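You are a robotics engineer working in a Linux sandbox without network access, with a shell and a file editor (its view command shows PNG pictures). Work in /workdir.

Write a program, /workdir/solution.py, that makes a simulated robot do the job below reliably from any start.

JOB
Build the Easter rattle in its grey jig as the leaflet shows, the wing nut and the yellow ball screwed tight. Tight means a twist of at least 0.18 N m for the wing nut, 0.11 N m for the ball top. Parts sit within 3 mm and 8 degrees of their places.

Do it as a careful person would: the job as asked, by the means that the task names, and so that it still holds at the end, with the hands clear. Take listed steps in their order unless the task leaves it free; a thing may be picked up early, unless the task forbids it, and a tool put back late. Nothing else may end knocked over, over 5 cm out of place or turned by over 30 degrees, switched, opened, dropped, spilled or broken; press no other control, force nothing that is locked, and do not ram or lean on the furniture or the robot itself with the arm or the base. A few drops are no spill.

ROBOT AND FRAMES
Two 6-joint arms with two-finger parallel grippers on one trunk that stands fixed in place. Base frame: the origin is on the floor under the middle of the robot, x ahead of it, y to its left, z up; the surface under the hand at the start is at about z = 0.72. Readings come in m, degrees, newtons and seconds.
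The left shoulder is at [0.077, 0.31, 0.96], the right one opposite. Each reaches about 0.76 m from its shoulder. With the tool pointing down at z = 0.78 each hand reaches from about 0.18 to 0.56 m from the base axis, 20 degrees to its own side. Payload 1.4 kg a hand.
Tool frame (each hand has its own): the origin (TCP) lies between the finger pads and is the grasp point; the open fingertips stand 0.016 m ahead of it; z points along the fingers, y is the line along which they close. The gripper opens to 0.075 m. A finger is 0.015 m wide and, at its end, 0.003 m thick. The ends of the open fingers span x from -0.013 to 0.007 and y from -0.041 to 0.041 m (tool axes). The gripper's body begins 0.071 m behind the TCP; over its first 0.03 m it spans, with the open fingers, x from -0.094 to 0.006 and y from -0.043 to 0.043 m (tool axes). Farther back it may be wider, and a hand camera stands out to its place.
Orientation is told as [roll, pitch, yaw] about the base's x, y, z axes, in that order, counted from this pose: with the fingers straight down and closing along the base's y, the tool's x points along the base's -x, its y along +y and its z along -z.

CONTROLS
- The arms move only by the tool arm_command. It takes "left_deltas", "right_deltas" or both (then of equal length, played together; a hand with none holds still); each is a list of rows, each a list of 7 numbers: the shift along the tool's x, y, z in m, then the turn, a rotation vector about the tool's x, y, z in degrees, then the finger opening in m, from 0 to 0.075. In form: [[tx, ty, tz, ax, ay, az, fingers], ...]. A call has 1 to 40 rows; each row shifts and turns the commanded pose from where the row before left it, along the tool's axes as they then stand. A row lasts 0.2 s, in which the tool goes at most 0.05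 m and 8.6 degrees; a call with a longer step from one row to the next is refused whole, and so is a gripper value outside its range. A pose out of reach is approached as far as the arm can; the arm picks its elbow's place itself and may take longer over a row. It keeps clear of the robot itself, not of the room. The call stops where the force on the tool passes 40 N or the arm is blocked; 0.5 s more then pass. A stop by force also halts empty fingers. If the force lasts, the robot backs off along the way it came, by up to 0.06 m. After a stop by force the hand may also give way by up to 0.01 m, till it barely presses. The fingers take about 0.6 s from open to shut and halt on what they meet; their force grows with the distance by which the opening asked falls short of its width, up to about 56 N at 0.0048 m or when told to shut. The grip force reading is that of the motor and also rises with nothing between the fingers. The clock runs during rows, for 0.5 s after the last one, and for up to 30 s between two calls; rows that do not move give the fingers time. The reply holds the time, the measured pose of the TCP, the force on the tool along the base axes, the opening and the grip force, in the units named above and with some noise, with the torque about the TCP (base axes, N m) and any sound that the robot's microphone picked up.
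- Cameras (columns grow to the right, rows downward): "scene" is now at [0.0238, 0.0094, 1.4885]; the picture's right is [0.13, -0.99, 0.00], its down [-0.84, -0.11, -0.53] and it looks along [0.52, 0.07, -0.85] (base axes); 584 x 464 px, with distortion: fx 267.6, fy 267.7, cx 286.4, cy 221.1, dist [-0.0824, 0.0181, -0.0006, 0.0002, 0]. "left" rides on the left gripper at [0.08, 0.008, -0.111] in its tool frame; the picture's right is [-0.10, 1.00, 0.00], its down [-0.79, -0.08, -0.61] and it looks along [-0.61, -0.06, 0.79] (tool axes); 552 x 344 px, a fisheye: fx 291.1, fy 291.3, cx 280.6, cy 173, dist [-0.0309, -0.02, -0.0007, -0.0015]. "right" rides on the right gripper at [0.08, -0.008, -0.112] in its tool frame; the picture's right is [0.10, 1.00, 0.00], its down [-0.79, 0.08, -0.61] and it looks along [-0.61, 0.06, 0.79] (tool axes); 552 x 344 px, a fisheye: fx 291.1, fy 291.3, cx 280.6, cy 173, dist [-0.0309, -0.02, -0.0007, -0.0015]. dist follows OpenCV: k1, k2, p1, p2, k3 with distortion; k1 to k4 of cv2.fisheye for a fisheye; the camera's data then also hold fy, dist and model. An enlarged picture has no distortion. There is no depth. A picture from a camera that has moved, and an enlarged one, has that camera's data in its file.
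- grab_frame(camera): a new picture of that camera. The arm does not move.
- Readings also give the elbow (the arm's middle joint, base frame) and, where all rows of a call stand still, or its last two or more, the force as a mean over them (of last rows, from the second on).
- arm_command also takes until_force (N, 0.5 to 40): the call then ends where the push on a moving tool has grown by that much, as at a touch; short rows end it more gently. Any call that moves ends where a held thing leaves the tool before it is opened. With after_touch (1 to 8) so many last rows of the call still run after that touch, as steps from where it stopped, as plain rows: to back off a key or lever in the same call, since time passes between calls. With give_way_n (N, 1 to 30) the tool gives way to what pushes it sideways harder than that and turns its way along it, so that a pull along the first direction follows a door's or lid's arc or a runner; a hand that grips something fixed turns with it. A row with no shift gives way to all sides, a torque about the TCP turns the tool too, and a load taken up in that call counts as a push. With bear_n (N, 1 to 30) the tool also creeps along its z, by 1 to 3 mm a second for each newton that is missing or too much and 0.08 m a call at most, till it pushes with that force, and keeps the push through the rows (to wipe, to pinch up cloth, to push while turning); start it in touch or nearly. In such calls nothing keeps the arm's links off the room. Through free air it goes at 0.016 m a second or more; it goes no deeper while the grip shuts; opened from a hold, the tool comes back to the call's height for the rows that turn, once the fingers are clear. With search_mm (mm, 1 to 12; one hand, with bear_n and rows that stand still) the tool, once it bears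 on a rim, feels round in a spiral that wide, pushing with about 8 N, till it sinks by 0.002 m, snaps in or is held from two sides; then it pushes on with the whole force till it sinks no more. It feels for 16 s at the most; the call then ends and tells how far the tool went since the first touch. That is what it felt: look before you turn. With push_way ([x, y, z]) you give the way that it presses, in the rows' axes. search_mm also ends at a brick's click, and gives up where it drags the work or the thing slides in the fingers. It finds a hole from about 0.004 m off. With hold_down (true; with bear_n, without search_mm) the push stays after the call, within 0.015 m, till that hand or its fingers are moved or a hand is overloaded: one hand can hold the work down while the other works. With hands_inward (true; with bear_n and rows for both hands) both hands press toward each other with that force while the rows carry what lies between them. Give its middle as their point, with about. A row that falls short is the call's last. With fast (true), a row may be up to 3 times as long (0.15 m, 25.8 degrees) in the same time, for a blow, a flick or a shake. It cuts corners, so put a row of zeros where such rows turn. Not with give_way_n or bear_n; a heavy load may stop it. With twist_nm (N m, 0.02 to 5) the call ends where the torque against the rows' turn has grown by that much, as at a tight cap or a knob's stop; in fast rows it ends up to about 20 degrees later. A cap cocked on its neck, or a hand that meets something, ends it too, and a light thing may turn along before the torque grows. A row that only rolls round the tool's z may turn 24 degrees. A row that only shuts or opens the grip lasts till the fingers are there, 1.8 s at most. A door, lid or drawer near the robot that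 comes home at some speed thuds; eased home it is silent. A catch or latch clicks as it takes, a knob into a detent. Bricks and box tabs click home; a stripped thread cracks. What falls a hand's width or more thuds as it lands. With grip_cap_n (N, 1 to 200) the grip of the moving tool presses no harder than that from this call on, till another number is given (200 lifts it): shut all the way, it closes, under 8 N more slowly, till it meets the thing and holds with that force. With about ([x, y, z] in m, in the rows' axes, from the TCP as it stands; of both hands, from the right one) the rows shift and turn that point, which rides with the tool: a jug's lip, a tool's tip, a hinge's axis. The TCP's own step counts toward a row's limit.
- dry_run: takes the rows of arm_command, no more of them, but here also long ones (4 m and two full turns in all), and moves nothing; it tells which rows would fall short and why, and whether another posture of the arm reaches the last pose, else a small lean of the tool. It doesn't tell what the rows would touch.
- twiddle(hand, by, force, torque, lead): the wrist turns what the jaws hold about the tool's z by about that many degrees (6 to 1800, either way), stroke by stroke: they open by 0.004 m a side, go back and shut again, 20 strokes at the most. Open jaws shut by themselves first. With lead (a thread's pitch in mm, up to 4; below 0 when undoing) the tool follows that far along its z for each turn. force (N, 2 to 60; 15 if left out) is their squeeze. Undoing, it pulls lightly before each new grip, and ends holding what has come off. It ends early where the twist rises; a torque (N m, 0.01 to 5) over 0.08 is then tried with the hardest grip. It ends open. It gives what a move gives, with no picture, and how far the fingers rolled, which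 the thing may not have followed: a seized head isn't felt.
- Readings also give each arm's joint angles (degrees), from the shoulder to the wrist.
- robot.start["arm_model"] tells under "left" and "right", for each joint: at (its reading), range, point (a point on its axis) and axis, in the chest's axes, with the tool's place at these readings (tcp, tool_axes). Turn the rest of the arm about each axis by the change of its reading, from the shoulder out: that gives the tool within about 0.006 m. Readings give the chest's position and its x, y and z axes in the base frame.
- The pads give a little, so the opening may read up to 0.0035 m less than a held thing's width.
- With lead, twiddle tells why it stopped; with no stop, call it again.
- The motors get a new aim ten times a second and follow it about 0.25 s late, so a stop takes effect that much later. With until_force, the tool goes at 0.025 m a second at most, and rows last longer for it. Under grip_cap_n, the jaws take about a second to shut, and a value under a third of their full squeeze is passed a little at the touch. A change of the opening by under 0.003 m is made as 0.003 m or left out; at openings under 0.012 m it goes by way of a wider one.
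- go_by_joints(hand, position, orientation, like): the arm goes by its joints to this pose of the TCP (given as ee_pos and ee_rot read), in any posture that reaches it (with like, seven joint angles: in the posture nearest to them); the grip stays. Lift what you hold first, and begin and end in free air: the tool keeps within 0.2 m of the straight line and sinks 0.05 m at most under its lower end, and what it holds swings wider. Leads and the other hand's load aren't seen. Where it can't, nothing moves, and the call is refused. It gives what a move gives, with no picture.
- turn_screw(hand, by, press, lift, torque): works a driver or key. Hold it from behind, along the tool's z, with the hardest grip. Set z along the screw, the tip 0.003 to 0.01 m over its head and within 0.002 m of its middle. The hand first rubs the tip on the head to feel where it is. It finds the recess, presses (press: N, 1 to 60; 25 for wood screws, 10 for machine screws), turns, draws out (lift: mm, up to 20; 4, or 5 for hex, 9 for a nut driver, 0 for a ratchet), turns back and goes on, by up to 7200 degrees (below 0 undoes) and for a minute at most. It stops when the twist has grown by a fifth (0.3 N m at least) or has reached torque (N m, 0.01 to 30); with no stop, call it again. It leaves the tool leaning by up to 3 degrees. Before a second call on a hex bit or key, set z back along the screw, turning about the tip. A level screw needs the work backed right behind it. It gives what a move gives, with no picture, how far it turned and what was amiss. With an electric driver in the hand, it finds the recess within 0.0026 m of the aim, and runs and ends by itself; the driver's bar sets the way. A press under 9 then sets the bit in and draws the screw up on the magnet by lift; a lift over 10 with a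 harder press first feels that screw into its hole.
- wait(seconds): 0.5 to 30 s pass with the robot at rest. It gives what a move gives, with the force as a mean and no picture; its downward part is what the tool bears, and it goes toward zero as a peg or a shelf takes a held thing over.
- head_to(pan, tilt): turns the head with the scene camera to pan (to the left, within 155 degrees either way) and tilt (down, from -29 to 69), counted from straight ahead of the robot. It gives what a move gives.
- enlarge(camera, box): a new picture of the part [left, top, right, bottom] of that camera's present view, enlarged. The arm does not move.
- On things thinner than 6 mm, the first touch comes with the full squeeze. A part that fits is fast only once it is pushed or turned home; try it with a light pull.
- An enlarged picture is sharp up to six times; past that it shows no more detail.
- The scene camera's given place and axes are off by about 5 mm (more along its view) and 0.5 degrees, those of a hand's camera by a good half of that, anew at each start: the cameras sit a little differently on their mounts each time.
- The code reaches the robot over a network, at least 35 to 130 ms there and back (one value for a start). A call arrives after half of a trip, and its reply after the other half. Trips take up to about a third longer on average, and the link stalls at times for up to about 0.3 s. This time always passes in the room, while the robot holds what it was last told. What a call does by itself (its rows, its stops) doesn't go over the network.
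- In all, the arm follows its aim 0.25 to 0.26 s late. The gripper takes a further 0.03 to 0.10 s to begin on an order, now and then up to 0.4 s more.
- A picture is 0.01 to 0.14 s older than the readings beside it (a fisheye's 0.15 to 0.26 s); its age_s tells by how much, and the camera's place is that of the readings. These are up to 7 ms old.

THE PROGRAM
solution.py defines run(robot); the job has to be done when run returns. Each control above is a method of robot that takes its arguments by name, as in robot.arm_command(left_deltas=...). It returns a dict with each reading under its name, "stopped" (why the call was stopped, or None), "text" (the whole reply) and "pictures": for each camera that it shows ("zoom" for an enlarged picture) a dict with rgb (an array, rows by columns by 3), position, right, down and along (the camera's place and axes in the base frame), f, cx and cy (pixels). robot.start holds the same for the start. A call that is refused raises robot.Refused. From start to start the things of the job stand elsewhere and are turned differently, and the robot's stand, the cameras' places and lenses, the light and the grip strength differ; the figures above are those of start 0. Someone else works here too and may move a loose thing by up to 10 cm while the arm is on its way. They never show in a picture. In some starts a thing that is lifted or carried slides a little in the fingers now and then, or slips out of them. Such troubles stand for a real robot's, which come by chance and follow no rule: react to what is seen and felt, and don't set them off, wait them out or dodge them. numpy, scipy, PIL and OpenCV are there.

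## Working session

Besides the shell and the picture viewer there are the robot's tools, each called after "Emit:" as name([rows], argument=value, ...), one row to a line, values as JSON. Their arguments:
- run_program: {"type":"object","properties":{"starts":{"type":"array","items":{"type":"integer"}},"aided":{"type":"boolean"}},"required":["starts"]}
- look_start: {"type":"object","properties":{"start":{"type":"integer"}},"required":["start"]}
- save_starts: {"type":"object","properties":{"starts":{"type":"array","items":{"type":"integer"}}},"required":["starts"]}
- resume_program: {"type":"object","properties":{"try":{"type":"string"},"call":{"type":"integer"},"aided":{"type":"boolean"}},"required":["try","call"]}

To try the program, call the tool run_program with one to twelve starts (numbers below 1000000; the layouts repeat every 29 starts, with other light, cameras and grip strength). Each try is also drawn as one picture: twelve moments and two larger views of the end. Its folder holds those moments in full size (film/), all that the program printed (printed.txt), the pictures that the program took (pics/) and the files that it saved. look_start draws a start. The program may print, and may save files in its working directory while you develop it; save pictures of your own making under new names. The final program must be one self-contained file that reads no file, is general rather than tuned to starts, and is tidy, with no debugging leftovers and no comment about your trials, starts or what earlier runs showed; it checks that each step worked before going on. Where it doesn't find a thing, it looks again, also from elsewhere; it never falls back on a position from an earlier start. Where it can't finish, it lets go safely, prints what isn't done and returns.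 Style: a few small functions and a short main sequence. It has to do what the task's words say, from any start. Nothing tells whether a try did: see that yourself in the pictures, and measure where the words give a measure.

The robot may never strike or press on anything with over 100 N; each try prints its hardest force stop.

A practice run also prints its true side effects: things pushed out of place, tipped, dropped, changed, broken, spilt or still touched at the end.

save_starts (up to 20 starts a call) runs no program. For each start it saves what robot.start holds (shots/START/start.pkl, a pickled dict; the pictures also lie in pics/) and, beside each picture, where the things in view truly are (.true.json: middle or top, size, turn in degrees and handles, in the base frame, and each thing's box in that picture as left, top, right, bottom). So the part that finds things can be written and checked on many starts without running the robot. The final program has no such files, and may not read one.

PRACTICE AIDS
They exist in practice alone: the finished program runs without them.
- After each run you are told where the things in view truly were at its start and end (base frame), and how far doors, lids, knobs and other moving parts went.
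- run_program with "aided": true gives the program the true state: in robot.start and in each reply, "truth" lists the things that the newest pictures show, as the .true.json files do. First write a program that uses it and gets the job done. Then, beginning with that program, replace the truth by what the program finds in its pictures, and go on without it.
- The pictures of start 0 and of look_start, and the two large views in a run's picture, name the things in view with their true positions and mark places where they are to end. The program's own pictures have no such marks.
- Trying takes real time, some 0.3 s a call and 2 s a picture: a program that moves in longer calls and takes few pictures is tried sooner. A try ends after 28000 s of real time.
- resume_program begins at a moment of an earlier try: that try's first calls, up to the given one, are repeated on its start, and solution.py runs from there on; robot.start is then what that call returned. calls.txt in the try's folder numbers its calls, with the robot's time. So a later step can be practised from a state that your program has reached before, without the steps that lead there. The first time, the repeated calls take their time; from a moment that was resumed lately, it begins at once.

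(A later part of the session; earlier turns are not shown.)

```bash
cd /workdir; cat src/a_geometry.py src/b_vision.py
```

```text
"""Build the Easter rattle in its jig with two arms.

Every part has an edge model. The head camera finds the parts, the hand cameras
measure them and the arms' own errors, and a planner picks a grasp that reaches
both the part and its place, by way of the table where one grasp cannot.
"""
import functools
import itertools

import cv2
import numpy as np
from scipy.linalg import block_diag
from scipy.spatial.transform import Rotation

TABLE = 0.72
inv, norm = np.linalg.inv, np.linalg.norm


class Trouble(Exception):
    """A step did not work."""


# ---------------------------------------------------------------- poses

def rot(v):
    return Rotation.from_rotvec(np.array(v, float)).as_matrix()


def rotvec(R):
    return Rotation.from_matrix(np.array(R)).as_rotvec()


def rx(degrees):
    return rot(np.multiply.outer(np.radians(degrees), [1, 0, 0]))


def ry(degrees):
    return rot(np.multiply.outer(np.radians(degrees), [0, 1, 0]))


def rz(degrees):
    return rot(np.multiply.outer(np.radians(degrees), [0, 0, 1]))


def pose(p=(0, 0, 0), R=np.eye(3)):
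    T = np.zeros(np.broadcast_shapes(np.shape(p)[:-1], R.shape[:-2]) + (4, 4))
    T[..., :3, :3], T[..., :3, 3], T[..., 3, 3] = R, p, 1
    return T


def up(height):
    return pose([0, 0, height])


def apply(T, points):
    return np.asarray(points) @ T[:3, :3].T + T[:3, 3]


def yaw(T):
    return np.degrees(np.arctan2(T[1, 0], T[0, 0]))


def unit(v):
    return v / np.maximum(norm(v, axis=-1, keepdims=True), 1e-12)


def twist(T):
    return np.r_[T[:3, 3], rotvec(T[:3, :3])]


def untwist(d):
    return pose(d[:3], rot(d[3:]))


def adjoint(T):
    """Carries a small shift and turn from the frame T into the frame that T is given in."""
    R = T[:3, :3]
    return np.block([[R, np.cross(T[:3, 3], R.T).T], [np.zeros((3, 3)), R]])


def doubt(mm, degrees):
    """The covariance of a pose with these standard errors."""
    return np.diag(np.r_[np.broadcast_to(mm, 3) / 1000, np.radians(np.broadcast_to(degrees, 3))] ** 2)


# ---------------------------------------------------------------- shapes (drawn in mm)

SIDEWAYS = np.array([[0, 0, 1], [1, 0, 0], [0, 1, 0]], float)
FACING = rx(90)


def circle(r, x=0, y=0, n=24):
    a = np.arange(n) * 2 * np.pi / n
    return np.c_[x + r * np.cos(a), y + r * np.sin(a)]


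def oblong(x0, x1, y0, y1, r=0):
    if not r:
        return np.array([[x1, y1], [x0, y1], [x0, y0], [x1, y0]], float)
    arcs = circle(r, n=16)[np.add.outer(4 * np.arange(4), np.arange(5)) % 16]
    return (oblong(x0 + r, x1 - r, y0 + r, y1 - r)[:, None] + arcs).reshape(-1, 2)


def square(width, r=0):
    return oblong(-width / 2, width / 2, -width / 2, width / 2, r)


def loft(levels, hole=False, R=np.eye(3)):
    """Edges, triangles and triangle signs of a body through (outline, height) levels."""
    a = np.array([np.c_[xy, np.full(len(xy), z)] for xy, z in levels]) @ R.T / 1000
    b = np.roll(a, -1, 1)
    sign = -1 if hole else 1
    side = sign * unit(np.cross(b[1:] - a[:-1], a[1:] - b[:-1]))
    cap = np.tile(R[:, 2], (1, a.shape[1], 1))
    faces = np.concatenate([-cap, side, cap])
    edges = np.concatenate([np.stack([a, b, faces[:-1], faces[1:]], 2),
                            np.stack([a[:-1], a[1:], np.roll(side, 1, 1), side], 2)])
    tris = [np.stack([a[:-1], b[:-1], b[1:], side], 2), np.stack([a[:-1], b[1:], a[1:], side], 2)]
    signs = [np.ones(2 * side[..., 0].size)]
    for k, normal in ((0, -cap[0]), (-1, cap[0])):
        mid = np.tile(a[k].mean(0), (a.shape[1], 1))
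        tris.append(np.stack([mid, a[k], b[k], normal], 1))
        signs.append(sign * np.sign(np.cross(a[k] - mid, b[k] - mid) @ R[:, 2]))
    return edges.reshape(-1, 4, 3), np.concatenate([t.reshape(-1, 4, 3) for t in tris]), np.concatenate(signs)


def prism(xy, z0, z1, **more):
    return loft([(xy, z0), (xy, z1)], **more)


def turned(profile, x=0, y=0, n=24):
    return loft([(circle(r, x, y, n), z) for r, z in profile])


def bore(r, x, y, depth):
    return prism(circle(r, x, y), 0, depth, hole=True)


def decal(xy, z):
    """A painted outline on an upward face."""
    edges = prism(xy, z - 1, z)[0][len(xy):2 * len(xy)]
    edges[:, 2] = 0
    return edges, np.zeros((0, 4, 3)), np.zeros(0)


class Shape:
    """Edges are (start, end, normal, normal); triangles are (corner, corner, corner, normal)."""

    def __init__(self, *lofts, creases=True):
        self.edges, self.tris, self.signs = (np.concatenate(x) for x in zip(*lofts))
        self.sharp = creases & ((self.edges[:, 2] * self.edges[:, 3]).sum(1) < 0.8)
        self.corners = self.edges[:, 0]
        self.middle = (self.corners.min(0) + self.corners.max(0)) / 2
        self.size = norm(np.ptp(self.corners, axis=0))

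    def placed(self, T):
        """Edges, triangles and signs in another frame."""
        edges, tris = self.edges @ T[:3, :3].T, self.tris @ T[:3, :3].T
        edges[:, :2] += T[:3, 3]
        tris[:, :3] += T[:3, 3]
        return edges, tris, self.signs

    @functools.lru_cache(None)
    def cloud(self, gap):
        """Points all over the surface, about a gap apart."""
        points = []
        for tri in self.tris[self.signs > 0, :3]:
            n = int(norm(tri - np.roll(tri, 1, 0), axis=1).max() / gap * 1.5) + 1
            i, j = np.triu_indices(n + 1)
            points.append(np.c_[i, j - i, n - j] @ tri / n)
        return thin(np.concatenate(points), gap)


def thin(points, gap):
    """One point of each cell of a grid; the outermost is kept."""
    points = points[np.argsort(-norm(points - points.mean(0), axis=1))]
    return points[np.unique(np.floor(points / gap) @ [1, 1e4, 1e8], return_index=True)[1]]


def part_shapes():
    pillar = [[28.9, 7.5], [28.9, 85.9], [21, 85.9], [21, 79.9], [-21, 79.9], [-21, 85.9], [-28.9, 85.9], [-28.9, 7.5]]
    rails = [[65, 0], [65, 14], [53.5, 14], [53.5, 5], [-53.5, 5], [-53.5, 14], [-65, 14], [-65, 0]]
    wing = [[6.6, 2.3], [15, 7], [15.8, 14.2], [15.2, 16.3], [13.1, 17.5], [9, 17.2], [5.4, 8.8]]
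    tooth = np.array([[12.76, -2.5], [21.9, -1.92], [21.9, 1.92], [12.76, 2.5]])
    rim = oblong(120, 180, -20, 20, 3.25)
    slotted = np.vstack([rim[:10], [[120, 2.05], [148.3, 2.05], [148.3, -2.05], [120, -2.05]], rim[10:]])
    cheek = prism(oblong(-20, 180, -20, 20, 6.2), 0, 8)
    return dict(
        jig=Shape(prism(oblong(-54.9, 205.3, -40, 40), 0, 7.5), prism(square(55.5), 7.5, 45.5),
                  prism(square(23), 7.5, 45.5, hole=True), prism(pillar, 135.2, 165, R=SIDEWAYS)),
        rack=Shape(prism(oblong(-110, 110, -45, 45), 0, 30)),
        rest=Shape(prism(rails, -75, 75, R=FACING)),
        handle=Shape(loft([(square(19.6, 2.1), 0), (square(22, 3.2), 1.2), (square(22, 3.2), 70.8), (square(19.6, 2.1), 72)]),
                     prism(circle(7.45), 72, 80.8), loft([(square(10), 80.8), (square(10), 104), (square(8), 105.2)]),
                     turned([(4.5, 105.2), (4.5, 113.2), (3.5, 114.2)]), turned([(2.85, 114.2), (2.85, 124.4), (1.85, 125.4)])),
        plain=Shape(cheek, bore(8, 0, 0, 8), turned([(2.95, 8), (2.95, 53.2), (1.95, 54.2)], 166, 0, 16),
                    *[turned([(3, 8), (3, 21), (2, 22)], 134, y, 16) for y in (-11.5, 11.5)]),
        cog=Shape(prism(np.vstack([tooth @ R[:2, :2].T for R in rz(np.arange(22.5, 360, 45))]), 0, 24),
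                  prism(square(10.5), 0, 24, hole=True)),
        block=Shape(prism(slotted, 0, 25), bore(3.6, 134, 11.5, 25), bore(3.6, 134, -11.5, 25), bore(3.6, 166, 0, 25)),
        reed=Shape(prism(oblong(-65, 65, -1.5, 1.5), 0, 24)),
        painted=Shape(cheek, bore(5, 0, 0, 8), bore(3.6, 166, 0, 8), *[decal(circle(4.6, x), 8) for x in (43.6, 87.7, 131.9)],
                      *[decal(oblong(e - 20, 180 - e, e - 20, 20 - e, 7.1 - e), 8) for e in (2.9, 4.3)]),
        nut=Shape(turned([(7, 0), (5.8, 8.9)]), bore(3.2, 0, 0, 8.9),
                  *[prism(wing, -1.55, 1.55, R=rz(a) @ FACING) for a in (0, 180)]),
        ball=Shape(turned([(10.8, 0), (14.7, 7.1), (14.7, 19.5), (7.9, 27.6)]), creases=False))


SHAPES = part_shapes()


@functools.lru_cache(None)
def fingers(width_mm):
    """Both fingers in the tool's frame: (z, far edge, thickness) from the palm to the tips."""
    levels = [(-61, -95.4, 25.5), (-54.7, -95.4, 24.5), (-49, -74, 23.5), (-38, -53.4, 19),
              (-20, -36.9, 11.4), (-10.1, -28.5, 7.5), (14.5, -6.2, 3.2), (16, -4.2, 2.9)]
    return Shape(*[loft([(oblong(far, 6.8 + (16 - z) / 250,
                                 *sorted(side * (width_mm / 2 + np.array([(10 - z) / 21.4, thick])))), z)
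                         for z, far, thick in levels]) for side in (-1, 1)], creases=False)


PALM = Shape(prism(oblong(-90, 7, -45, 45), -88, -61), turned([(30, -205), (30, -88)], -44, n=12),
             prism(oblong(-20, 80, -12, 12), -122, -110), prism(oblong(-17, 8, -20, 20), -161, -136, R=ry(-37.7)))
FOREARM_SHAPE = Shape(prism(square(70), 0, 290))


@functools.lru_cache(None)
def hand_points(width_mm):
    """Points on the hand, and for each the class of clearance it needs: least at the fingertips."""
    jaws = fingers(width_mm).cloud(0.003)
    groups = [jaws[jaws[:, 2] > -0.005], thin(jaws[(jaws[:, 2] <= -0.005) & (jaws[:, 2] > -0.04)], 0.006),
              thin(np.r_[jaws[jaws[:, 2] <= -0.04], PALM.cloud(0.006)], 0.012)]
    return np.concatenate(groups), np.repeat([0, 1, 2], [len(g) for g in groups])


# ---------------------------------------------------------------- kinematics (radians)

SIDES = dict(left=1, right=-1)
DOWN = np.diag([-1., 1., -1.])
LIMITS = np.radians([[-140, -80, 27, -82, 8, -112], [165, 110, 165, 82, 172, 112]])
WRIST = np.array([-0.044, 0, -0.1663, 1])  # in the tool's frame
UPPER_ARM, FOREARM, ELBOW_BEND = 0.264, np.hypot(0.245, 0.06), np.arctan2(0.06, 0.245)


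def joints(side, T):
    """Joint angles for tool poses; out of reach, the arm points at them with its elbow nearly straight."""
    x, z = T[..., :3, 0], T[..., :3, 2]
    dot = lambda a, b: (a * b).sum(-1)
    wrist = T[..., :3, :] @ WRIST - [0.06, 0.3 * side, 0.96]
    out = unit(wrist * [1, 1, 0])
    across = np.cross([0, 0, 1], out)
    fifth = unit(np.cross(z, across))
    link = np.cross(across, fifth)
    r, h = dot(wrist - 0.074 * link, out) - 0.02, (wrist - 0.074 * link)[..., 2]
    elbow = np.arccos(((r * r + h * h - UPPER_ARM ** 2 - FOREARM ** 2) / (2 * UPPER_ARM * FOREARM)).clip(-1, 0.99))
    q2 = np.arctan2(r, h) - np.arctan2(FOREARM * np.sin(elbow), UPPER_ARM + FOREARM * np.cos(elbow))
    q3 = elbow + ELBOW_BEND
    return np.stack([-side * np.arctan2(out[..., 1], out[..., 0]), q2, q3,
                     np.arctan2(-fifth[..., 2], dot(fifth, out)) - q2 - q3 + np.pi,
                     np.pi / 2 + side * np.arctan2(dot(z, across), dot(z, link)),
                     side * np.arctan2(dot(x, np.cross(z, fifth)), -dot(x, fifth))], -1)


def chain(side, q):
    """The tool's pose, and a point and the axis of each joint."""
    points = np.array([[.06, 0, -.04], [.08, 0, 0], [.08, 0, .264], [.325, 0, .324], [.325, 0, .25], [.325, 0, .25]])
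    points = points + [0, 0.3 * side, 0.96]
    axes = np.array([[0, 0, -side], [0, 1, 0], [0, 1, 0], [0, 1, 0], [side, 0, 0], [0, 0, side]], float)
    T = np.eye(4)
    for k, R in enumerate(rot(axes * (q - np.radians([0, 0, 90, 90, 90, 0]))[:, None])):
        step = pose(points[k] - R @ points[k], R)
        points[k], axes[k], T = apply(T, points[k]), T[:3, :3] @ axes[k], T @ step
    return T @ pose([0.281, 0.3 * side, 1.0437], DOWN), points, axes


def slack(side, T):
    """How many degrees tool poses keep from the nearest joint limit; below zero they are out of reach."""
    q = joints(side, T)
    return np.degrees(np.minimum(q - LIMITS[0], LIMITS[1] - q).min(-1))


# ---------------------------------------------------------------- measuring in pictures

RANDOM = np.random.default_rng(0)


class Body:
    """A rigid thing or a camera with its believed pose: in the room, or riding on an arm's tool."""

    def __init__(self, shape, local, arm=None, name=''):
        self.shape, self.local, self.arm, self.name = shape, local, arm, name
        self.middle = pose(shape.middle) if shape else np.eye(4)

    @property
    def T(self):
        return self.arm.tool @ self.local if self.arm else self.local

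    @property
    def centre(self):
        return self.T @ self.middle

    def correct(self, d):
        self.local = self.local @ self.middle @ untwist(d) @ inv(self.middle)

    def moved(self, d):
        twin = Body(self.shape, self.T, name=self.name)
        twin.middle = self.middle
        twin.correct(d)
        return twin

    def motion(self):
        return adjoint(self.centre)


class Belief:
    """A Kalman filter over the errors of all poses and of the arms' readings."""

    def __init__(self):
        self.P, self.rows = np.zeros((0, 0)), {}

    def enrol(self, member, cov):
        self.rows[member] = slice(len(self.P), len(self.P) + len(cov))
        self.P = block_diag(self.P, cov)

    def loosen(self, member, cov):
        self.P[self.rows[member], self.rows[member]] += cov

    def motion(self, body):
        """How the errors move a body in the room."""
        A = np.zeros((6, len(self.P)))
        for member in (body, getattr(body, 'arm', None)):
            if member in self.rows:
                A[:, self.rows[member]] = member.motion()
        return A

    def place(self, body, T, cov, arm, like):
        """Put a body at T, in the room or on an arm. It shares the error of the body `like`, plus cov."""
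        if body not in self.rows:
            self.enrol(body, cov)
        A, k = self.motion(like) - self.motion(arm), self.rows[body]
        body.arm, body.local = arm, inv(arm.tool) @ T if arm else T
        A = adjoint(inv(body.centre)) @ A
        shared = A @ self.P
        self.P[k], self.P[:, k] = shared, shared.T
        self.P[k, k] = shared @ A.T + cov

    def measure(self, view, body, others, drifts=(0,), fixed=(), least=0.3):
        """Learn from a body's edges in a picture. Tells whether the body was seen; None if it is hidden.

        The body may have moved by the first covariance in drifts, or by a later one if that fits clearly better.
        The edges of bodies fixed to it help to find it.
        """
        A = adjoint(inv(body.centre)) @ (self.motion(body) - self.motion(view.camera))
        S = A @ self.P @ A.T + (doubt(0.8, 0.5) if fixed else doubt(0.12, 0.12))
        whole = body.moved(np.zeros(6))
        if fixed:
            whole.shape = Shape(*[b.shape.placed(inv(body.T) @ b.T) for b in (body, *fixed)])
        others = [b for b in others if b not in (body, *fixed)]
        if len(outline(view, whole, others)[0]) < 20:
            return None
        fits = [locate(view, whole, S + drift, others) for drift in drifts]
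        best = np.argmax([fit[0] - 0.07 * k for k, fit in enumerate(fits)])
        score, d, information = fits[best]
        NOTE(body, fits, best)
        if score < least:
            return False
        if body in self.rows:
            self.loosen(body, drifts[best])
        W = inv(S + drifts[best])
        gain = self.P @ A.T
        step = gain @ W @ d
        self.P = self.P - gain @ (W - W @ inv(W + information) @ W) @ gain.T
        self.P = (self.P + self.P.T) / 2
        for member, k in self.rows.items():
            member.correct(step[k])
        return True


def gradients(rgb, blur):
    image = rgb.astype(np.float32)
    grey = image.mean(2, keepdims=True)
    gain = np.float32(140 / np.percentile(grey[::4, ::4], 75).clip(70, 200))
    image = cv2.GaussianBlur(2 * image - grey, (0, 0), blur) * gain
    return [cv2.Sobel(image, cv2.CV_32F, *order, ksize=3, scale=1 / 8) for order in ((1, 0), (0, 1))]


def shrunk(image, k):
    return cv2.resize(image, None, fx=1 / k, fy=1 / k, interpolation=cv2.INTER_AREA)


class View:
    """Enlarged pictures of one camera, stitched into one."""

    def __init__(self, pictures, camera):
        self.camera, self.f, self.maps = camera, np.mean([p['f'] for p in pictures]), {}
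        corners = np.array([(np.array([(0, 0), p['rgb'].shape[1::-1]]) - (p['cx'], p['cy'])) * self.f / p['f']
                            for p in pictures])
        self.c = -corners.min((0, 1))
        self.size = np.round(corners.max((0, 1)) + self.c).astype(int)
        self.rgb = np.zeros((*self.size[::-1], 3), np.uint8)
        for p, (corner, _) in zip(pictures, corners):
            cv2.warpAffine(p['rgb'], np.c_[np.eye(2) * self.f / p['f'], corner + self.c], tuple(self.size), self.rgb,
                           cv2.INTER_CUBIC, cv2.BORDER_TRANSPARENT)
        self.grad = gradients(self.rgb, 1.0)

    def pixels(self, X):
        P = apply(inv(self.camera.T), X)
        return self.f * P[..., :2] / np.maximum(P[..., 2:], 1e-3) + self.c

    def on_level(self, pixel, z):
        T = self.camera.T
        ray = T[:3, :3] @ np.r_[(pixel - self.c) / self.f, 1]
        return T[:3, 3] + ray * (z - T[2, 3]) / ray[2]

    def edge_maps(self, k):
        """How clearly an edge of each of eight directions shows in the picture shrunk k times."""
        if k not in self.maps:
            gx, gy = gradients(shrunk(self.rgb, k), 0.6)
            s = np.array([norm(gx * np.cos(a) + gy * np.sin(a), axis=2) for a in np.arange(8) * np.pi / 8])
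            s = np.maximum(s - 1.5 * np.roll(s, 4, 0), 0)
            self.maps[k] = np.float32(s / (s + 8))
        return self.maps[k]


def hidden(eye, X, bodies):
    """Which of the points X the bodies hide from the eye."""
    out = np.zeros(len(X), bool)
    for body in bodies:
        shape, back = body.shape, inv(body.T)
        origin = apply(back, eye)
        rays = apply(back, X) - origin
        far = norm(rays, axis=1)
        near = np.flatnonzero(~out & (norm(np.cross(rays, shape.middle - origin), axis=1) < far * shape.size / 2))
        if len(near):
            tris = shape.tris[:, :3] - origin
            depth = (tris[:, 0] * shape.tris[:, 3]).sum(1)
            front = depth < 0
            tris, rays = tris[front], np.float32(rays[near] * (1 - 0.0006 / far[near, None]))
            walls = unit(np.sign(np.linalg.det(tris))[:, None, None] * np.cross(tris, np.roll(tris, -1, 1)))
            hit = rays @ np.float32(shape.tris[front, 3].T) < np.float32(depth[front])
            for k in range(3):
                hit &= rays @ np.float32(walls[:, k].T) > 0
            out[near] = hit @ np.float32(shape.signs[front]) > 0.5
    return out


def outline(view, body, others, gap=5.0):
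    """Points on a body's visible edges: their places, and their pixels and normals in the picture."""
    eye, edges = view.camera.T[:3, 3], body.shape.edges
    sight = apply(inv(body.T), eye) - edges[:, 0]
    one, two = (sight * edges[:, 2]).sum(1) > 0, (sight * edges[:, 3]).sum(1) > 0
    ends = apply(body.T, edges[(one != two) | body.shape.sharp & one, :2])
    depth = apply(inv(view.camera.T), ends)[..., 2].clip(0.03)
    length = norm(np.cross(ends[:, 1] - ends[:, 0], unit(ends.mean(1) - eye)), axis=1) * view.f / depth.mean(1)
    total = np.r_[0, np.cumsum(length)]
    at = np.arange(gap / 2, total[-1], gap)
    k = np.searchsorted(total, at) - 1
    along = ends[k, 1] - ends[k, 0]
    X = ends[k, 0] + along * ((at - total[k]) / length[k])[:, None]
    uv = view.pixels(X)
    keep = np.flatnonzero(((uv > 5) & (uv < view.size - 6)).all(1))
    keep = keep[~hidden(eye, X[keep], [body, *others])]
    return X[keep], uv[keep], unit(view.pixels(X[keep] + along[keep] / 100) - uv[keep]) @ [[0, 1], [-1, 0]]


def edge_offsets(view, uv, normal, reach):
    """Offsets along the normals at which the picture shows edges, and how clear these are."""
    steps = np.arange(-reach, reach + 1, dtype=np.float32)
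    gx = gy = 0
    for aside in (-1.5, 0, 1.5):
        at = np.float32((uv + aside * normal[:, ::-1] * [1, -1])[:, None] + steps[:, None] * normal[:, None])
        gx, gy = (s + cv2.remap(g, at, None, cv2.INTER_LINEAR) / 3 for s, g in zip((gx, gy), view.grad))
    nx, ny = normal[:, 0, None, None], normal[:, 1, None, None]
    across, along = norm(gx * nx + gy * ny, axis=2), norm(gx * ny - gy * nx, axis=2)
    a, b, c = across[:, :-2], across[:, 1:-1], across[:, 2:]
    clear = np.maximum(b - 2 * along[:, 1:-1] - 1, 0) * ((b > a) & (b >= c))
    return steps[1:-1] + (0.5 * (a - c) / np.minimum(a - 2 * b + c, -1e-6)).clip(-0.5, 0.5), clear / (clear + 5)


def leverage(view, body, X, normal):
    """Pixels that each edge point goes along its normal for a shift and turn of the body."""
    P = apply(inv(view.camera.T), X)
    g = np.c_[normal, -(normal * P[:, :2]).sum(1) / P[:, 2]] * view.f / P[:, 2:]
    g = g @ view.camera.T[:3, :3].T @ body.T[:3, :3]
    return np.c_[g, np.cross(apply(inv(body.centre), X), g)]


def slide(view, body, others, reach, k):
    """Slide a body's outline over the picture shrunk k times: the best score and its shift in pixels."""
    X, uv, normal = outline(view, body, others, 3.0 * k)
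    r = int(reach / k) + 1
    score = np.zeros((2 * r + 1, 2 * r + 1), np.float32)
    directions = np.round(np.arctan2(normal[:, 1], normal[:, 0]) * 8 / np.pi).astype(int) % 8
    for b, (u, v) in zip(directions, np.round((uv + 0.5) / k - 0.5).astype(int)):
        patch = view.edge_maps(k)[b, max(v - r, 0):v + r + 1, max(u - r, 0):u + r + 1]
        top, left = max(r - v, 0), max(r - u, 0)
        score[top:top + patch.shape[0], left:left + patch.shape[1]] += patch
    v, u = np.unravel_index(score.argmax(), score.shape)
    return score.max() / (len(X) + 5), k * np.array([u - r, v - r])


def align(view, body, S, others, d, blurs):
    """Refine the body's displacement d: the share of its edges that match, d, and the information gained."""
    W = inv(S)
    for blur in blurs:
        moved = body.moved(d)
        X, uv, normal = outline(view, moved, others)
        if len(X) < 12:
            return 0.0, d, 0 * W
        J, step = leverage(view, moved, X, normal), np.zeros(6)
        at, clear = edge_offsets(view, uv, normal, int(2.5 * blur) + 2)
        for _ in range(5):
            near = np.exp(-0.5 * ((at - (J @ step)[:, None]) / blur) ** 2)
            p = clear * near / ((clear * near).sum(1, keepdims=True) + 0.15) / (2 * blur ** 2)
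            information = J.T @ (J * p.sum(1)[:, None])
            step = np.linalg.solve(information + W, J.T @ (p * at).sum(1) - W @ d)
        d = d + step
    return (np.minimum(2 * clear, 1) * near).max(1).mean() - 0.003 * d @ W @ d, d, information


def locate(view, body, S, others):
    """Find a body that is off its believed pose by the covariance S, from several first guesses."""
    X, uv, normal = outline(view, body, others)
    if len(X) < 12:
        return 0.0, np.zeros(6), np.zeros((6, 6))
    J = leverage(view, body, X, normal)
    spread = np.sqrt(np.percentile((J @ S * J).sum(1), 90))
    guesses = [(np.zeros(6), (3, 2, 1.5, 1.2))]
    if spread > 2:
        k, slid = int(np.clip(np.sqrt(spread), 2, 6)), []
        pull = np.linalg.solve(J.T @ J + inv(S), J.T @ normal)
        for d in [np.zeros(6), *RANDOM.multivariate_normal(np.zeros(6), S, int(min(2 * spread, 30)))]:
            score, shift = slide(view, body.moved(d), others, 3.5 * spread, k)
            slid.append((score, d + pull @ shift))
        guesses += [(d, (1.5 * k, k, 2, 1.5, 1.2, 1.2)) for _, d in sorted(slid, key=lambda s: -s[0])[:3]]
    return max((align(view, body, S, others, *guess) for guess in guesses), key=lambda fit: fit[0])


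# ---------------------------------------------------------------- finding things on the table

COLOURS = dict(  # hue, saturation and value, the table being white
    jig=((170, .05, .2), (270, .45, .95)), rack=((14, .3, .12), (30, .8, .65)), rest=((14, .35, .08), (30, 1, .5)),
    handle=((25, .42, .25), (37, .8, 1)), plain=((28, .33, .55), (42, .68, 1.3)), cog=((12, .5, .08), (32, 1, .95)),
    block=((95, .3, .08), (155, 1, .8)), reed=((29, .3, .35), (46, .8, 1.2)), painted=((-15, .6, .4), (12, 1, 1.4)),
    nut=((32, .45, .2), (50, 1, 1.1)), ball=((36, .65, .55), (54, 1, 1.4)))
UPRIGHT = np.eye(3)
ATTITUDES = dict(  # the ways in which a thing may lie, the usual one first
    handle=[FACING, UPRIGHT], cog=[UPRIGHT, FACING], block=[UPRIGHT, FACING], reed=[UPRIGHT, FACING],
    nut=[*FACING @ rz([0, 20, -20]), UPRIGHT, rx(120)], ball=[UPRIGHT, FACING, rx(180)])


def resting(shape, R, xy, z=TABLE):
    """The pose of a thing turned by R that rests at height z with its middle over xy."""
    return pose(np.r_[xy[:2] - R[:2] @ shape.middle, z - (shape.corners @ R[2]).min()], R)


def level_doubt(T, mm, degrees):
    """The covariance, in the frame T, of errors given along the room's axes."""
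    turn = block_diag(T[:3, :3], T[:3, :3])
    return turn.T @ doubt(mm, degrees) @ turn


def silhouette(view, body, k):
    """A body's silhouette in the picture shrunk k times, and where its corner lies."""
    tris = (view.pixels(apply(body.T, body.shape.tris[body.shape.signs > 0, :3])) + 0.5) / k - 0.5
    corner = np.floor(tris.min((0, 1))).astype(int) - 4
    tris = np.int32(np.round((tris - corner) * 16))
    mask = np.zeros(tris.max((0, 1))[::-1] // 16 + 6, np.uint8)
    for tri in tris:
        cv2.fillConvexPoly(mask, tri, 1, cv2.LINE_8, 4)
    return mask, corner


def coloured(view, name, area, known):
    """The pixels over an area of the table that have a thing's colour and show no known thing."""
    free = cv2.fillConvexPoly(np.zeros(view.size[::-1], np.uint8), np.int32(view.pixels(area)), 1)
    white = np.median(view.rgb[::4, ::4][free[::4, ::4] > 0], axis=0)
    hsv = cv2.cvtColor(cv2.GaussianBlur(view.rgb, (0, 0), 0.8) / np.float32(white), cv2.COLOR_RGB2HSV)
    hsv[..., 0] = (hsv[..., 0] + 60) % 360 - 60
    for body in known:
        mask, corner = silhouette(view, body, 1)
        free &= 1 - cv2.warpAffine(cv2.dilate(mask, np.ones((3, 3))), np.c_[np.eye(2), corner], tuple(view.size))
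    return np.float32(free & cv2.inRange(hsv, *np.array(COLOURS[name], float)))


def candidates(view, name, turns, z, mask):
    """Poses at which a thing's silhouette covers the mask, the best first, with their scores."""
    shape = SHAPES[name]
    size = shape.size * view.f / norm(view.on_level(view.size / 2, z) - view.camera.T[:3, 3])
    k = 2 if size < 150 else 4
    mask, size = shrunk(mask, k), int(size / k)
    dense, padded, r = cv2.GaussianBlur(mask, (0, 0), size / 6), np.pad(mask, 2 * size), size // 3
    found, peak = [], dense.max()
    for _ in range(4):
        v, u = np.unravel_index(dense.argmax(), dense.shape)
        if dense[v, u] <= 0.15 * peak:
            break
        cv2.circle(dense, (int(u), int(v)), int(0.6 * size), 0, -1)
        for R in turns:
            body = Body(shape, resting(shape, R, view.on_level(k * np.array([u, v]), z + shape.middle[2]), z), name=name)
            inside, corner = silhouette(view, body, k)
            around = cv2.dilate(inside, np.ones((7, 7))) - inside
            (left, top), (rows, columns) = (corner + 2 * size - r).clip(0), np.add(inside.shape, 2 * r)
            score = cv2.matchTemplate(padded[top:top + rows, left:left + columns],
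                                      np.float32(inside / inside.sum() - 0.7 * around / around.sum()), cv2.TM_CCORR)
            shift = k * (np.array(np.unravel_index(score.argmax(), score.shape)[::-1]) - r)
            middle = body.centre[:3, 3]
            body.local[:3, 3] += view.on_level(view.pixels(middle) + shift, middle[2]) - middle
            found.append((score.max(), body))
    return sorted(found, key=lambda f: -f[0])
```

```bash
cd /workdir; cat src/c_plan.py src/d_arm.py
```

```text
# ---------------------------------------------------------------- planning grasps

WORK_AREA = np.c_[oblong(-0.46, 0.58, -0.25, 0.2), np.zeros(4)]  # in the jig's frame
SAFE_HEIGHT = TABLE + 0.17
PAD = np.array([0.0025, 0, 0.012])  # the point of the finger pads that is laid on a grip point
MAKESHIFT = 4  # the cost of a grip that is good for carrying a part, but not for fitting it


class Ground:
    """Height maps of what stands on the table, widened for each class of hand points."""
    CLEARANCES = ((2, 0.0008), (2, 0.003), (7, 0.005))  # sideways in mm, upward in m

    def __init__(self, frame, bodies, surroundings=True):
        self.back = pose([0.6, 0.5, 0]) @ inv(frame)
        height = np.zeros((1400, 900), np.float32)
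        if surroundings:
            height[1160:, 300:] = 0.14
            height = np.maximum(height, np.float32(np.clip((np.arange(900) - 650) * 0.004, 0, 0.3)))
        for body in bodies:
            i, j, z = self.cells(self.back @ body.T, body.shape.cloud(0.0012))
            np.maximum.at(height, (i, j), np.float32(z))
        self.taken = height > 0
        self.maps = np.array([cv2.dilate(height, np.ones((2 * r + 1, 2 * r + 1))) + lift for r, lift in self.CLEARANCES])

    @staticmethod
    def cells(T, points):
        x, y, z = np.moveaxis(np.float32(T[..., :3, :3]) @ np.float32(points.T) + np.float32(T[..., :3, 3:]), -2, 0)
        return np.int32(x * 1000).clip(0, 1399), np.int32(y * 1000).clip(0, 899), z

    def room(self, T, points, classes):
        """The least height to spare under points that ride with each of the poses T."""
        i, j, z = self.cells(self.back @ T, points)
        return (z - self.maps[classes, i, j]).min(-1)

    def elbow_room(self, T, points):
        """How far points that ride with the poses T keep from all things, the table's edges and the jig's shadow."""
        free = np.uint8(~self.taken)
        free[:185] = free[:, :280] = free[480:870, 500:] = 0
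        return cv2.distanceTransform(free, cv2.DIST_L2, 3)[self.cells(self.back @ T, points)[:2]].min(-1) / 1000

    def admits(self, tools, widths, extra):
        """Whether the hand is clear at each tool pose, with its jaws wider than the grip by extra (mm)."""
        clear = np.zeros(len(tools), bool)
        for width in np.unique(widths):
            for k in np.array_split(np.flatnonzero(widths == width), len(tools) // 500 + 1):
                clear[k] = self.room(tools[k], *hand_points(min(width + extra, 75))) > 0
        return clear


def grip_points(name):
    """Where to grip a part: (x and z in mm, a turn that takes x to the direction of closing, cost)."""
    faces = [(x, z, rz(90), abs(x - 80) / 40 + max(z - 4, 0) / 5) for x in range(20, 160, 15) for z in (4, 5.7, 7.2)]
    all_round = rz(np.arange(0, 180, 15))
    return dict(
        handle=[(0, z, R, cost) for z, cost in ((36, 1), (50, 0), (58, 0.2), (92, 1.5)) for R in rz([0, 90])],
        plain=faces + [(166, 36, R, MAKESHIFT) for R in all_round],
        cog=[(0, z, R, z / 20) for z in (10, 15, 19) for R in rz(np.arange(22.5, 180, 45))],
        block=[(x, z, rz(90), abs(x - 150) / 20 + z / 20) for x in (138, 150, 162) for z in (12, 18)]
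        + [(150, z, rz(0), 2 + z / 20) for z in (12, 18)],
        reed=[(x, z, rz(90), abs(x) / 30 + z / 20) for x in (-45, -30, -15, 0, 15) for z in (12, 17)],
        painted=faces,
        nut=[(0, z, rz(a), abs(a) / 20 + 1.2 - z / 10) for z in (10, 12) for a in (0, -10, 10, -20, 20)] + [(0, 8, rz(90), 1)]
        + [(0, 8, ry(a), MAKESHIFT + 2 * abs(np.sin(np.radians(2 * a)))) for a in range(15, 180, 15)],
        ball=[(0, z, R, z / 10 - 1.1) for z in (11, 16) for R in all_round])[name]


@functools.lru_cache(None)
def grasps(name):
    """All tool poses in a part's frame that grip it, with their widths in mm and their costs."""
    tools, widths, costs = [], [], []
    for x, z, turn, cost in grip_points(name):
        frame = pose([x / 1000, 0, z / 1000], turn)
        near = apply(inv(frame), SHAPES[name].cloud(0.001))
        span = near[norm(near[:, 1:], axis=1) < 0.005, 0]
        middle, width = apply(frame, [(span.min() + span.max()) / 2, 0, 0]), round(np.ptp(span) * 1000)
        R = np.concatenate([turn @ rz(-90) @ ry(np.arange(0, 360, 5)) @ flip for flip in rz([0, 180])])
        clear = [T for T in pose(middle - R @ PAD, R) if clear_of_itself(name, T, width)]
        tools, widths, costs = tools + clear, widths + [width] * len(clear), costs + [cost] * len(clear)
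    return np.array(tools), np.array(widths), np.array(costs, float)


def clear_of_itself(name, tool, width):
    """Whether a grasp keeps the hand off the rest of the part."""
    x, y, z = apply(inv(tool), SHAPES[name].cloud(0.002)).T * 1000
    in_palm = (z < -55) & (x < 13) & (x > -102) & (abs(y) < 50)
    in_finger = (abs(y) > width / 2 + 2.5) & (abs(y) < width / 2 + 30) & (z < 17) & (x < 8) & (x > z - 23)
    return not (in_palm | in_finger | (norm([x - 87, y, z + 120], axis=0) < 30)).any()


def strain(side, tools):
    """A cost for tool poses that lean far or come near a joint limit; infinite out of reach or at the trunk."""
    spare = slack(side, tools)
    lean = np.degrees(np.arccos(-tools[..., 2, 2].clip(-1, 1)))
    backward = np.degrees(np.arcsin(tools[..., 2, 0].clip(0, 1)))
    cost = ((lean - 15) / 30) ** 2 + backward / 20 + np.maximum(20 - spare, 0) ** 2 / 80 + np.maximum(8 - spare, 0)
    x, y, z = np.moveaxis(tools[..., :3, :] @ WRIST, -1, 0)
    return np.where((spare > 0) & (lean < 97) & ((x > 0.21) | (abs(y) > 0.17) | (z > 0.93)), cost, np.inf)


def grasp_costs(side, name, poses, ground, among=None):
    """The cost of each grasp for holding a part at all these poses; the first is where the jaws work."""
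    tools, widths, _ = grasps(name)
    cost = np.full(len(tools), np.inf)
    k = np.flatnonzero((poses[0] @ tools)[:, 2, 2] < -0.17) if among is None else among
    cost[k] = np.max([strain(side, T @ tools[k]) for T in poses], axis=0)
    checks = [(poses[0], 6, np.inf), (poses[0], 1, np.inf), *[(T, 16, np.inf) for T in poses[2:]], (poses[0], 12, 1.5)]
    for T, extra, penalty in checks:
        k = np.flatnonzero(np.isfinite(cost))
        cost[k[~ground.admits(T @ tools[k], widths[k], extra)]] += penalty
    return cost


def stopovers(name, jig, ground):
    """Free poses on the table at which a part can be set down, and their costs."""
    shape, count = SHAPES[name], 8000
    turns = [*rx([0, 10, 20, 30]), *ATTITUDES[name][:3]] if name == 'nut' else [UPRIGHT, *ATTITUDES.get(name, [])[:2]]
    turn = RANDOM.integers(len(turns), size=count)
    rests = np.array([resting(shape, R, np.zeros(2), 0) for R in turns])
    places = RANDOM.uniform([-0.4, -0.21, 0], [0.54, 0.1, 0], (count, 3))
    spots = jig @ pose(places, rz(RANDOM.uniform(0, 360, count))) @ rests[turn]
    room = ground.elbow_room(spots, thin(shape.cloud(0.002), 0.012))
    keep = np.flatnonzero(room > 0.012)[:1500]
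    return spots[keep], 3 * np.exp(-room[keep] / 0.03) + 2 * np.arccos(spots[keep, 2, 2].clip(-1, 1))


def best_stopover(name, jig, ground, fetch, deliver):
    """The cheapest (cost, side, grasp, pose) for setting a part down between a grasp of fetch and one of deliver."""
    tools, widths, _ = grasps(name)
    spots, total = stopovers(name, jig, ground)
    bare, ups = Ground(jig, [], surroundings=False), (inv(jig) @ spots)[:, 2].round(4)

    def options(costs):
        """For each spot the best cost, side and grasp."""
        best = np.tile([np.inf, 0, 0], (len(spots), 1))
        for upward, (side, cost) in itertools.product(np.unique(ups, axis=0), costs.items()):
            rows, k = np.flatnonzero((ups == upward).all(1)), np.flatnonzero(np.isfinite(cost))
            k = k[(spots[rows[0]] @ tools[k])[:, 2, 2] < -0.17]
            k = k[bare.admits(spots[rows[0]] @ tools[k], widths[k], 12)]
            k = k[np.argsort(cost[k] + 2 * RANDOM.random(len(k)))[:25]]
            if len(k):
                at = spots[rows, None] @ tools[k]
                sums = cost[k] + np.maximum(strain(side, at), strain(side, up(0.04) @ at))
                found = np.c_[sums.min(1), np.full(len(rows), side), k[sums.argmin(1)]]
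                best[rows] = np.where(found[:, :1] < best[rows, :1], found, best[rows])
        return best

    first, second = options(fetch), options(deliver)
    total = total + first[:, 0] + np.minimum(second[:, 0], 30)
    for n in np.argsort(total)[:np.isfinite(total).sum()]:
        k = np.int32([first[n, 2], second[n, 2]] if np.isfinite(second[n, 0]) else [first[n, 2]])
        if ground.admits(spots[n] @ tools[k], widths[k], 14).all():
            return total[n], int(first[n, 1]), k[0], spots[n]
    return np.inf, 0, 0, None


# ---------------------------------------------------------------- the arms

def tool_reading(reply, name):
    return pose(reply[name + '_ee_pos'], Rotation.from_euler('xyz', reply[name + '_ee_rot'], True).as_matrix() @ DOWN)


def camera_pose(picture):
    return pose(picture['position'], rot(rotvec(np.c_[picture['right'], picture['down'], picture['along']])))


def enlarged(robot, name, camera, points):
    """An enlarged picture of the part of a camera's view that holds these points."""
    lens, P = camera.lens, apply(inv(camera.T), points)
    off_axis = np.arctan2(norm(P[:, :2], axis=1), P[:, 2])[:, None]
    r = off_axis if lens['model'] == 'fisheye' else np.tan(off_axis.clip(0, 1))
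    uv = lens['f'] * unit(P[:, :2]) * r * (1 + lens['dist'][0] * r ** 2 + lens['dist'][1] * r ** 4) + (lens['cx'], lens['cy'])
    size = np.array(lens['rgb'].shape[1::-1])
    lo = uv.min(0).clip(0, size - 60)
    hi = uv.max(0).clip(lo + 60, size)
    return robot.enlarge(camera=name, box=[int(v) for v in (*lo, *hi)])['pictures']['zoom']


def rows_along(aim, poses, opening, stride=0.04):
    """Rows, rounded as the robot rounds them, that lead from the aim through the poses; and the aim at their end."""
    rows = []
    for T in poses:
        d = twist(inv(aim) @ T)
        count = max(int(np.ceil(max(norm(d[:3]) / stride, np.degrees(norm(d[3:])) / 8.2))), 1)
        for left in range(count, 0, -1):
            d = twist(inv(aim) @ T) / left
            shift, turn = d[:3].round(4), np.degrees(d[3:]).round(2)
            rows.append([*shift.tolist(), *turn.tolist(), opening])
            aim = aim @ pose(shift, rot(np.radians(turn)))
    return rows, aim


class Arm:
    """An arm: `aim` is the commanded pose, `read` the reading, and `tool` the believed true pose.

    Its errors are six joint offsets, six joints' give under gravity, and a shift and turn of its base.
    """

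    def __init__(self, robot, name, belief):
        self.robot, self.name, self.side, self.belief = robot, name, SIDES[name], belief
        self.errors, self.held, self.grasp, self.opening = np.zeros(16), None, None, 0.075
        self.reply = robot.start
        self.mount = inv(tool_reading(robot.start, name)) @ camera_pose(robot.start['pictures'][name])
        self.camera = Body(None, self.mount, self)
        self.camera.lens = robot.start['pictures'][name]
        belief.enrol(self.camera, doubt(3.5, 0.3))
        belief.enrol(self, self.first_doubt())
        self.aim = self.read = tool_reading(robot.start, name)
        self.correct(0)

    def first_doubt(self):
        """The joints may be off by degrees, yet over the table the fingertips are off by millimetres only."""
        information = np.diag(np.r_[np.radians([1, 1, 1.3, 2, 2, 2, 0.01, 0.2, 0.3, 0.8, 0.8, 0.8]), [0.003] * 3, 0.005] ** -2)
        for x, y in ((0.35, 0), (0.35, 0.4), (0.52, 0.2)):
            self.read = pose([x, y * self.side, 0.8], ry(-25) @ DOWN)
            self.correct(0)
            shift = (adjoint(pose(-self.read[:3, 3])) @ self.motion())[:3]
            information += shift.T @ shift / 0.01 ** 2
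        return inv(information)

    @property
    def width(self):
        return self.reply[self.name + '_width']

    @property
    def jaws(self):
        return Body(fingers(round(self.width * 1000, 1)), np.eye(4), self, 'fingers')

    @property
    def blinds(self):
        """What of the arm may stand between a camera and the work."""
        ends = apply(self.base, self.points[2:4])
        along = unit(ends[1] - ends[0])
        forearm = pose(ends[0], np.c_[self.axes[3], np.cross(along, self.axes[3]), along])
        return [Body(PALM, self.tool), Body(FOREARM_SHAPE, forearm)]

    @property
    def base(self):
        return pose(self.errors[12:15], rot([0, 0, self.errors[15]]))

    def loads(self, q):
        """The torque of the arm's weight on each joint."""
        T, points, axes = chain(self.side, q)
        places = [points[1], points[1:3].mean(0), points[2:4].mean(0), points[3], points[5], apply(T, [-0.03, 0, -0.1])]
        weights = np.outer([0, 1.4, 1.0, 0.4, 0.4, 0.8], [0, 0, -9.81])
        return np.array([np.cross(places[j:] - points[j], weights[j:]).sum(0) @ axes[j] for j in range(6)])

    def correct(self, d):
        self.errors = self.errors + d
        q = joints(self.side, self.read)
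        self.load = self.loads(q)
        T, self.points, self.axes = chain(self.side, q + self.errors[:6] + self.errors[6:12] * self.load)
        self.tool = self.base @ T @ inv(chain(self.side, q)[0]) @ self.read

    def motion(self):
        turns = np.c_[np.cross(self.points, self.axes), self.axes].T
        return np.c_[turns, turns * self.load, np.eye(6)[:, [0, 1, 2, 5]]]

    def reading_at(self, T):
        """What the arm will read when its tool truly is at T."""
        q = joints(self.side, inv(self.base) @ T)
        return chain(self.side, q - self.errors[:6] - self.errors[6:12] * self.loads(q))[0]

    def note(self, read):
        """Take a new reading; the farther the arm went, the less its errors are known."""
        d = twist(inv(self.read) @ read)
        way = min(norm(d[:3]) / 0.15 + norm(d[3:]), 1.5)
        self.belief.loosen(self, np.diag(np.r_[np.radians([0.1] * 3 + [0.2] * 3), np.zeros(10)] ** 2) * (way + 0.03))
        self.read = read
        self.correct(0)

    def send(self, aims, stride=0.04):
        """Lead the aim through poses. Where the robot stops or falls short, it aims at where it has got to."""
        rows, self.aim = rows_along(self.aim, aims, self.opening, stride)
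        rows.append([0] * 6 + [self.opening])
        for k in range(0, len(rows), 40):
            self.reply = self.robot.arm_command(**{self.name + '_deltas': rows[k:k + 40]})
            self.note(tool_reading(self.reply, self.name))
            if self.reply['stopped'] or 'out of reach' in self.reply['text']:
                self.aim = self.read
                break
        if self.reply['stopped']:
            raise Trouble(f"the {self.name} arm was stopped: {self.reply['stopped']}")

    def follow(self, poses, stride=0.04):
        self.send([self.reading_at(T) for T in poses], stride)

    def go(self, T, stride=0.02):
        """Go in a straight line."""
        d = twist(inv(self.tool) @ T)
        count = int(norm(d[:3]) / 0.02) + 1
        self.follow([self.tool @ untwist(d * k / count) for k in range(1, count + 1)], stride)

    def settle(self, T, within=0.001):
        """Work off what the joints' friction has left of the way to T, unless something bears the hand."""
        lead = np.zeros(3)
        for _ in range(4):
            error = (T - self.tool)[:3, 3]
            if self.reply[self.name + '_ft_force'][2] > 4:
                error[2] = 0
            if norm(error) < within:
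                break
            lead = (lead + 0.7 * error).clip(-0.007, 0.007)
            self.follow([pose(lead) @ T])

    def set_jaws(self, opening):
        self.opening = float(np.clip(opening, 0, 0.075))
        self.send([])

    def riders(self):
        """Points on the hand and on what it holds, in the tool's frame."""
        points = thin(hand_points(75)[0], 0.015)
        return np.r_[points, apply(self.held.local, thin(self.held.shape.cloud(0.002), 0.008))] if self.held else points

    def above(self, T, points):
        """T, raised toward the safe height as far as the arm reaches."""
        need = max(SAFE_HEIGHT - apply(T, points)[:, 2].min(), 0)
        raised = pose(np.outer(np.linspace(0, need, 12), [0, 0, 1])) @ T
        return raised[max(np.cumprod(slack(self.side, raised) > -3).sum() - 1, 0)]

    def travel(self, T, ground):
        """Rise, swing over everything on the table, and come down to T."""
        points = self.riders()
        start, end = self.above(self.tool, points), self.above(T, points)
        a, b = joints(self.side, start), joints(self.side, end)
        share = np.linspace(0, 1, int(np.degrees(abs(b - a).max()) / 6) + 3)
        for tuck in np.radians([0, 15, 30, 45]):
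            path = []
            for q in a + np.outer(share, b - a) + np.outer(np.sin(np.pi * share), [0, -0.6, 1, -0.4, 0, 0]) * tuck:
                while apply(chain(self.side, q)[0], points)[:, 2].min() < SAFE_HEIGHT - 0.001:
                    q[1] -= 0.02
                path.append(chain(self.side, q)[0])
            if ground.room(np.array(path), points, 2).min() > 0.01:
                break
        self.go(start)
        self.follow([*path[:1] * 2, *path, *path[-1:], end])
        lag = twist(inv(self.read) @ self.aim)
        if norm(lag[:3]) > 0.008 or norm(lag[3:]) > 0.03:
            self.aim = self.read
        self.go(T)

    def park(self, pan, ground):
        """Leave the work area and the head camera's view."""
        R = rz(55 * self.side + pan / 2)
        T = pose([0.06, 0.3 * self.side, 0.97] + 0.25 * R[:, 0], R @ DOWN)
        if norm((self.tool - T)[:3, 3]) > 0.04:
            self.travel(T, ground)

    def view(self, points):
        picture = enlarged(self.robot, self.name, self.camera, points)
        self.note(camera_pose(picture) @ inv(self.mount))
        return View([picture], self.camera)
```

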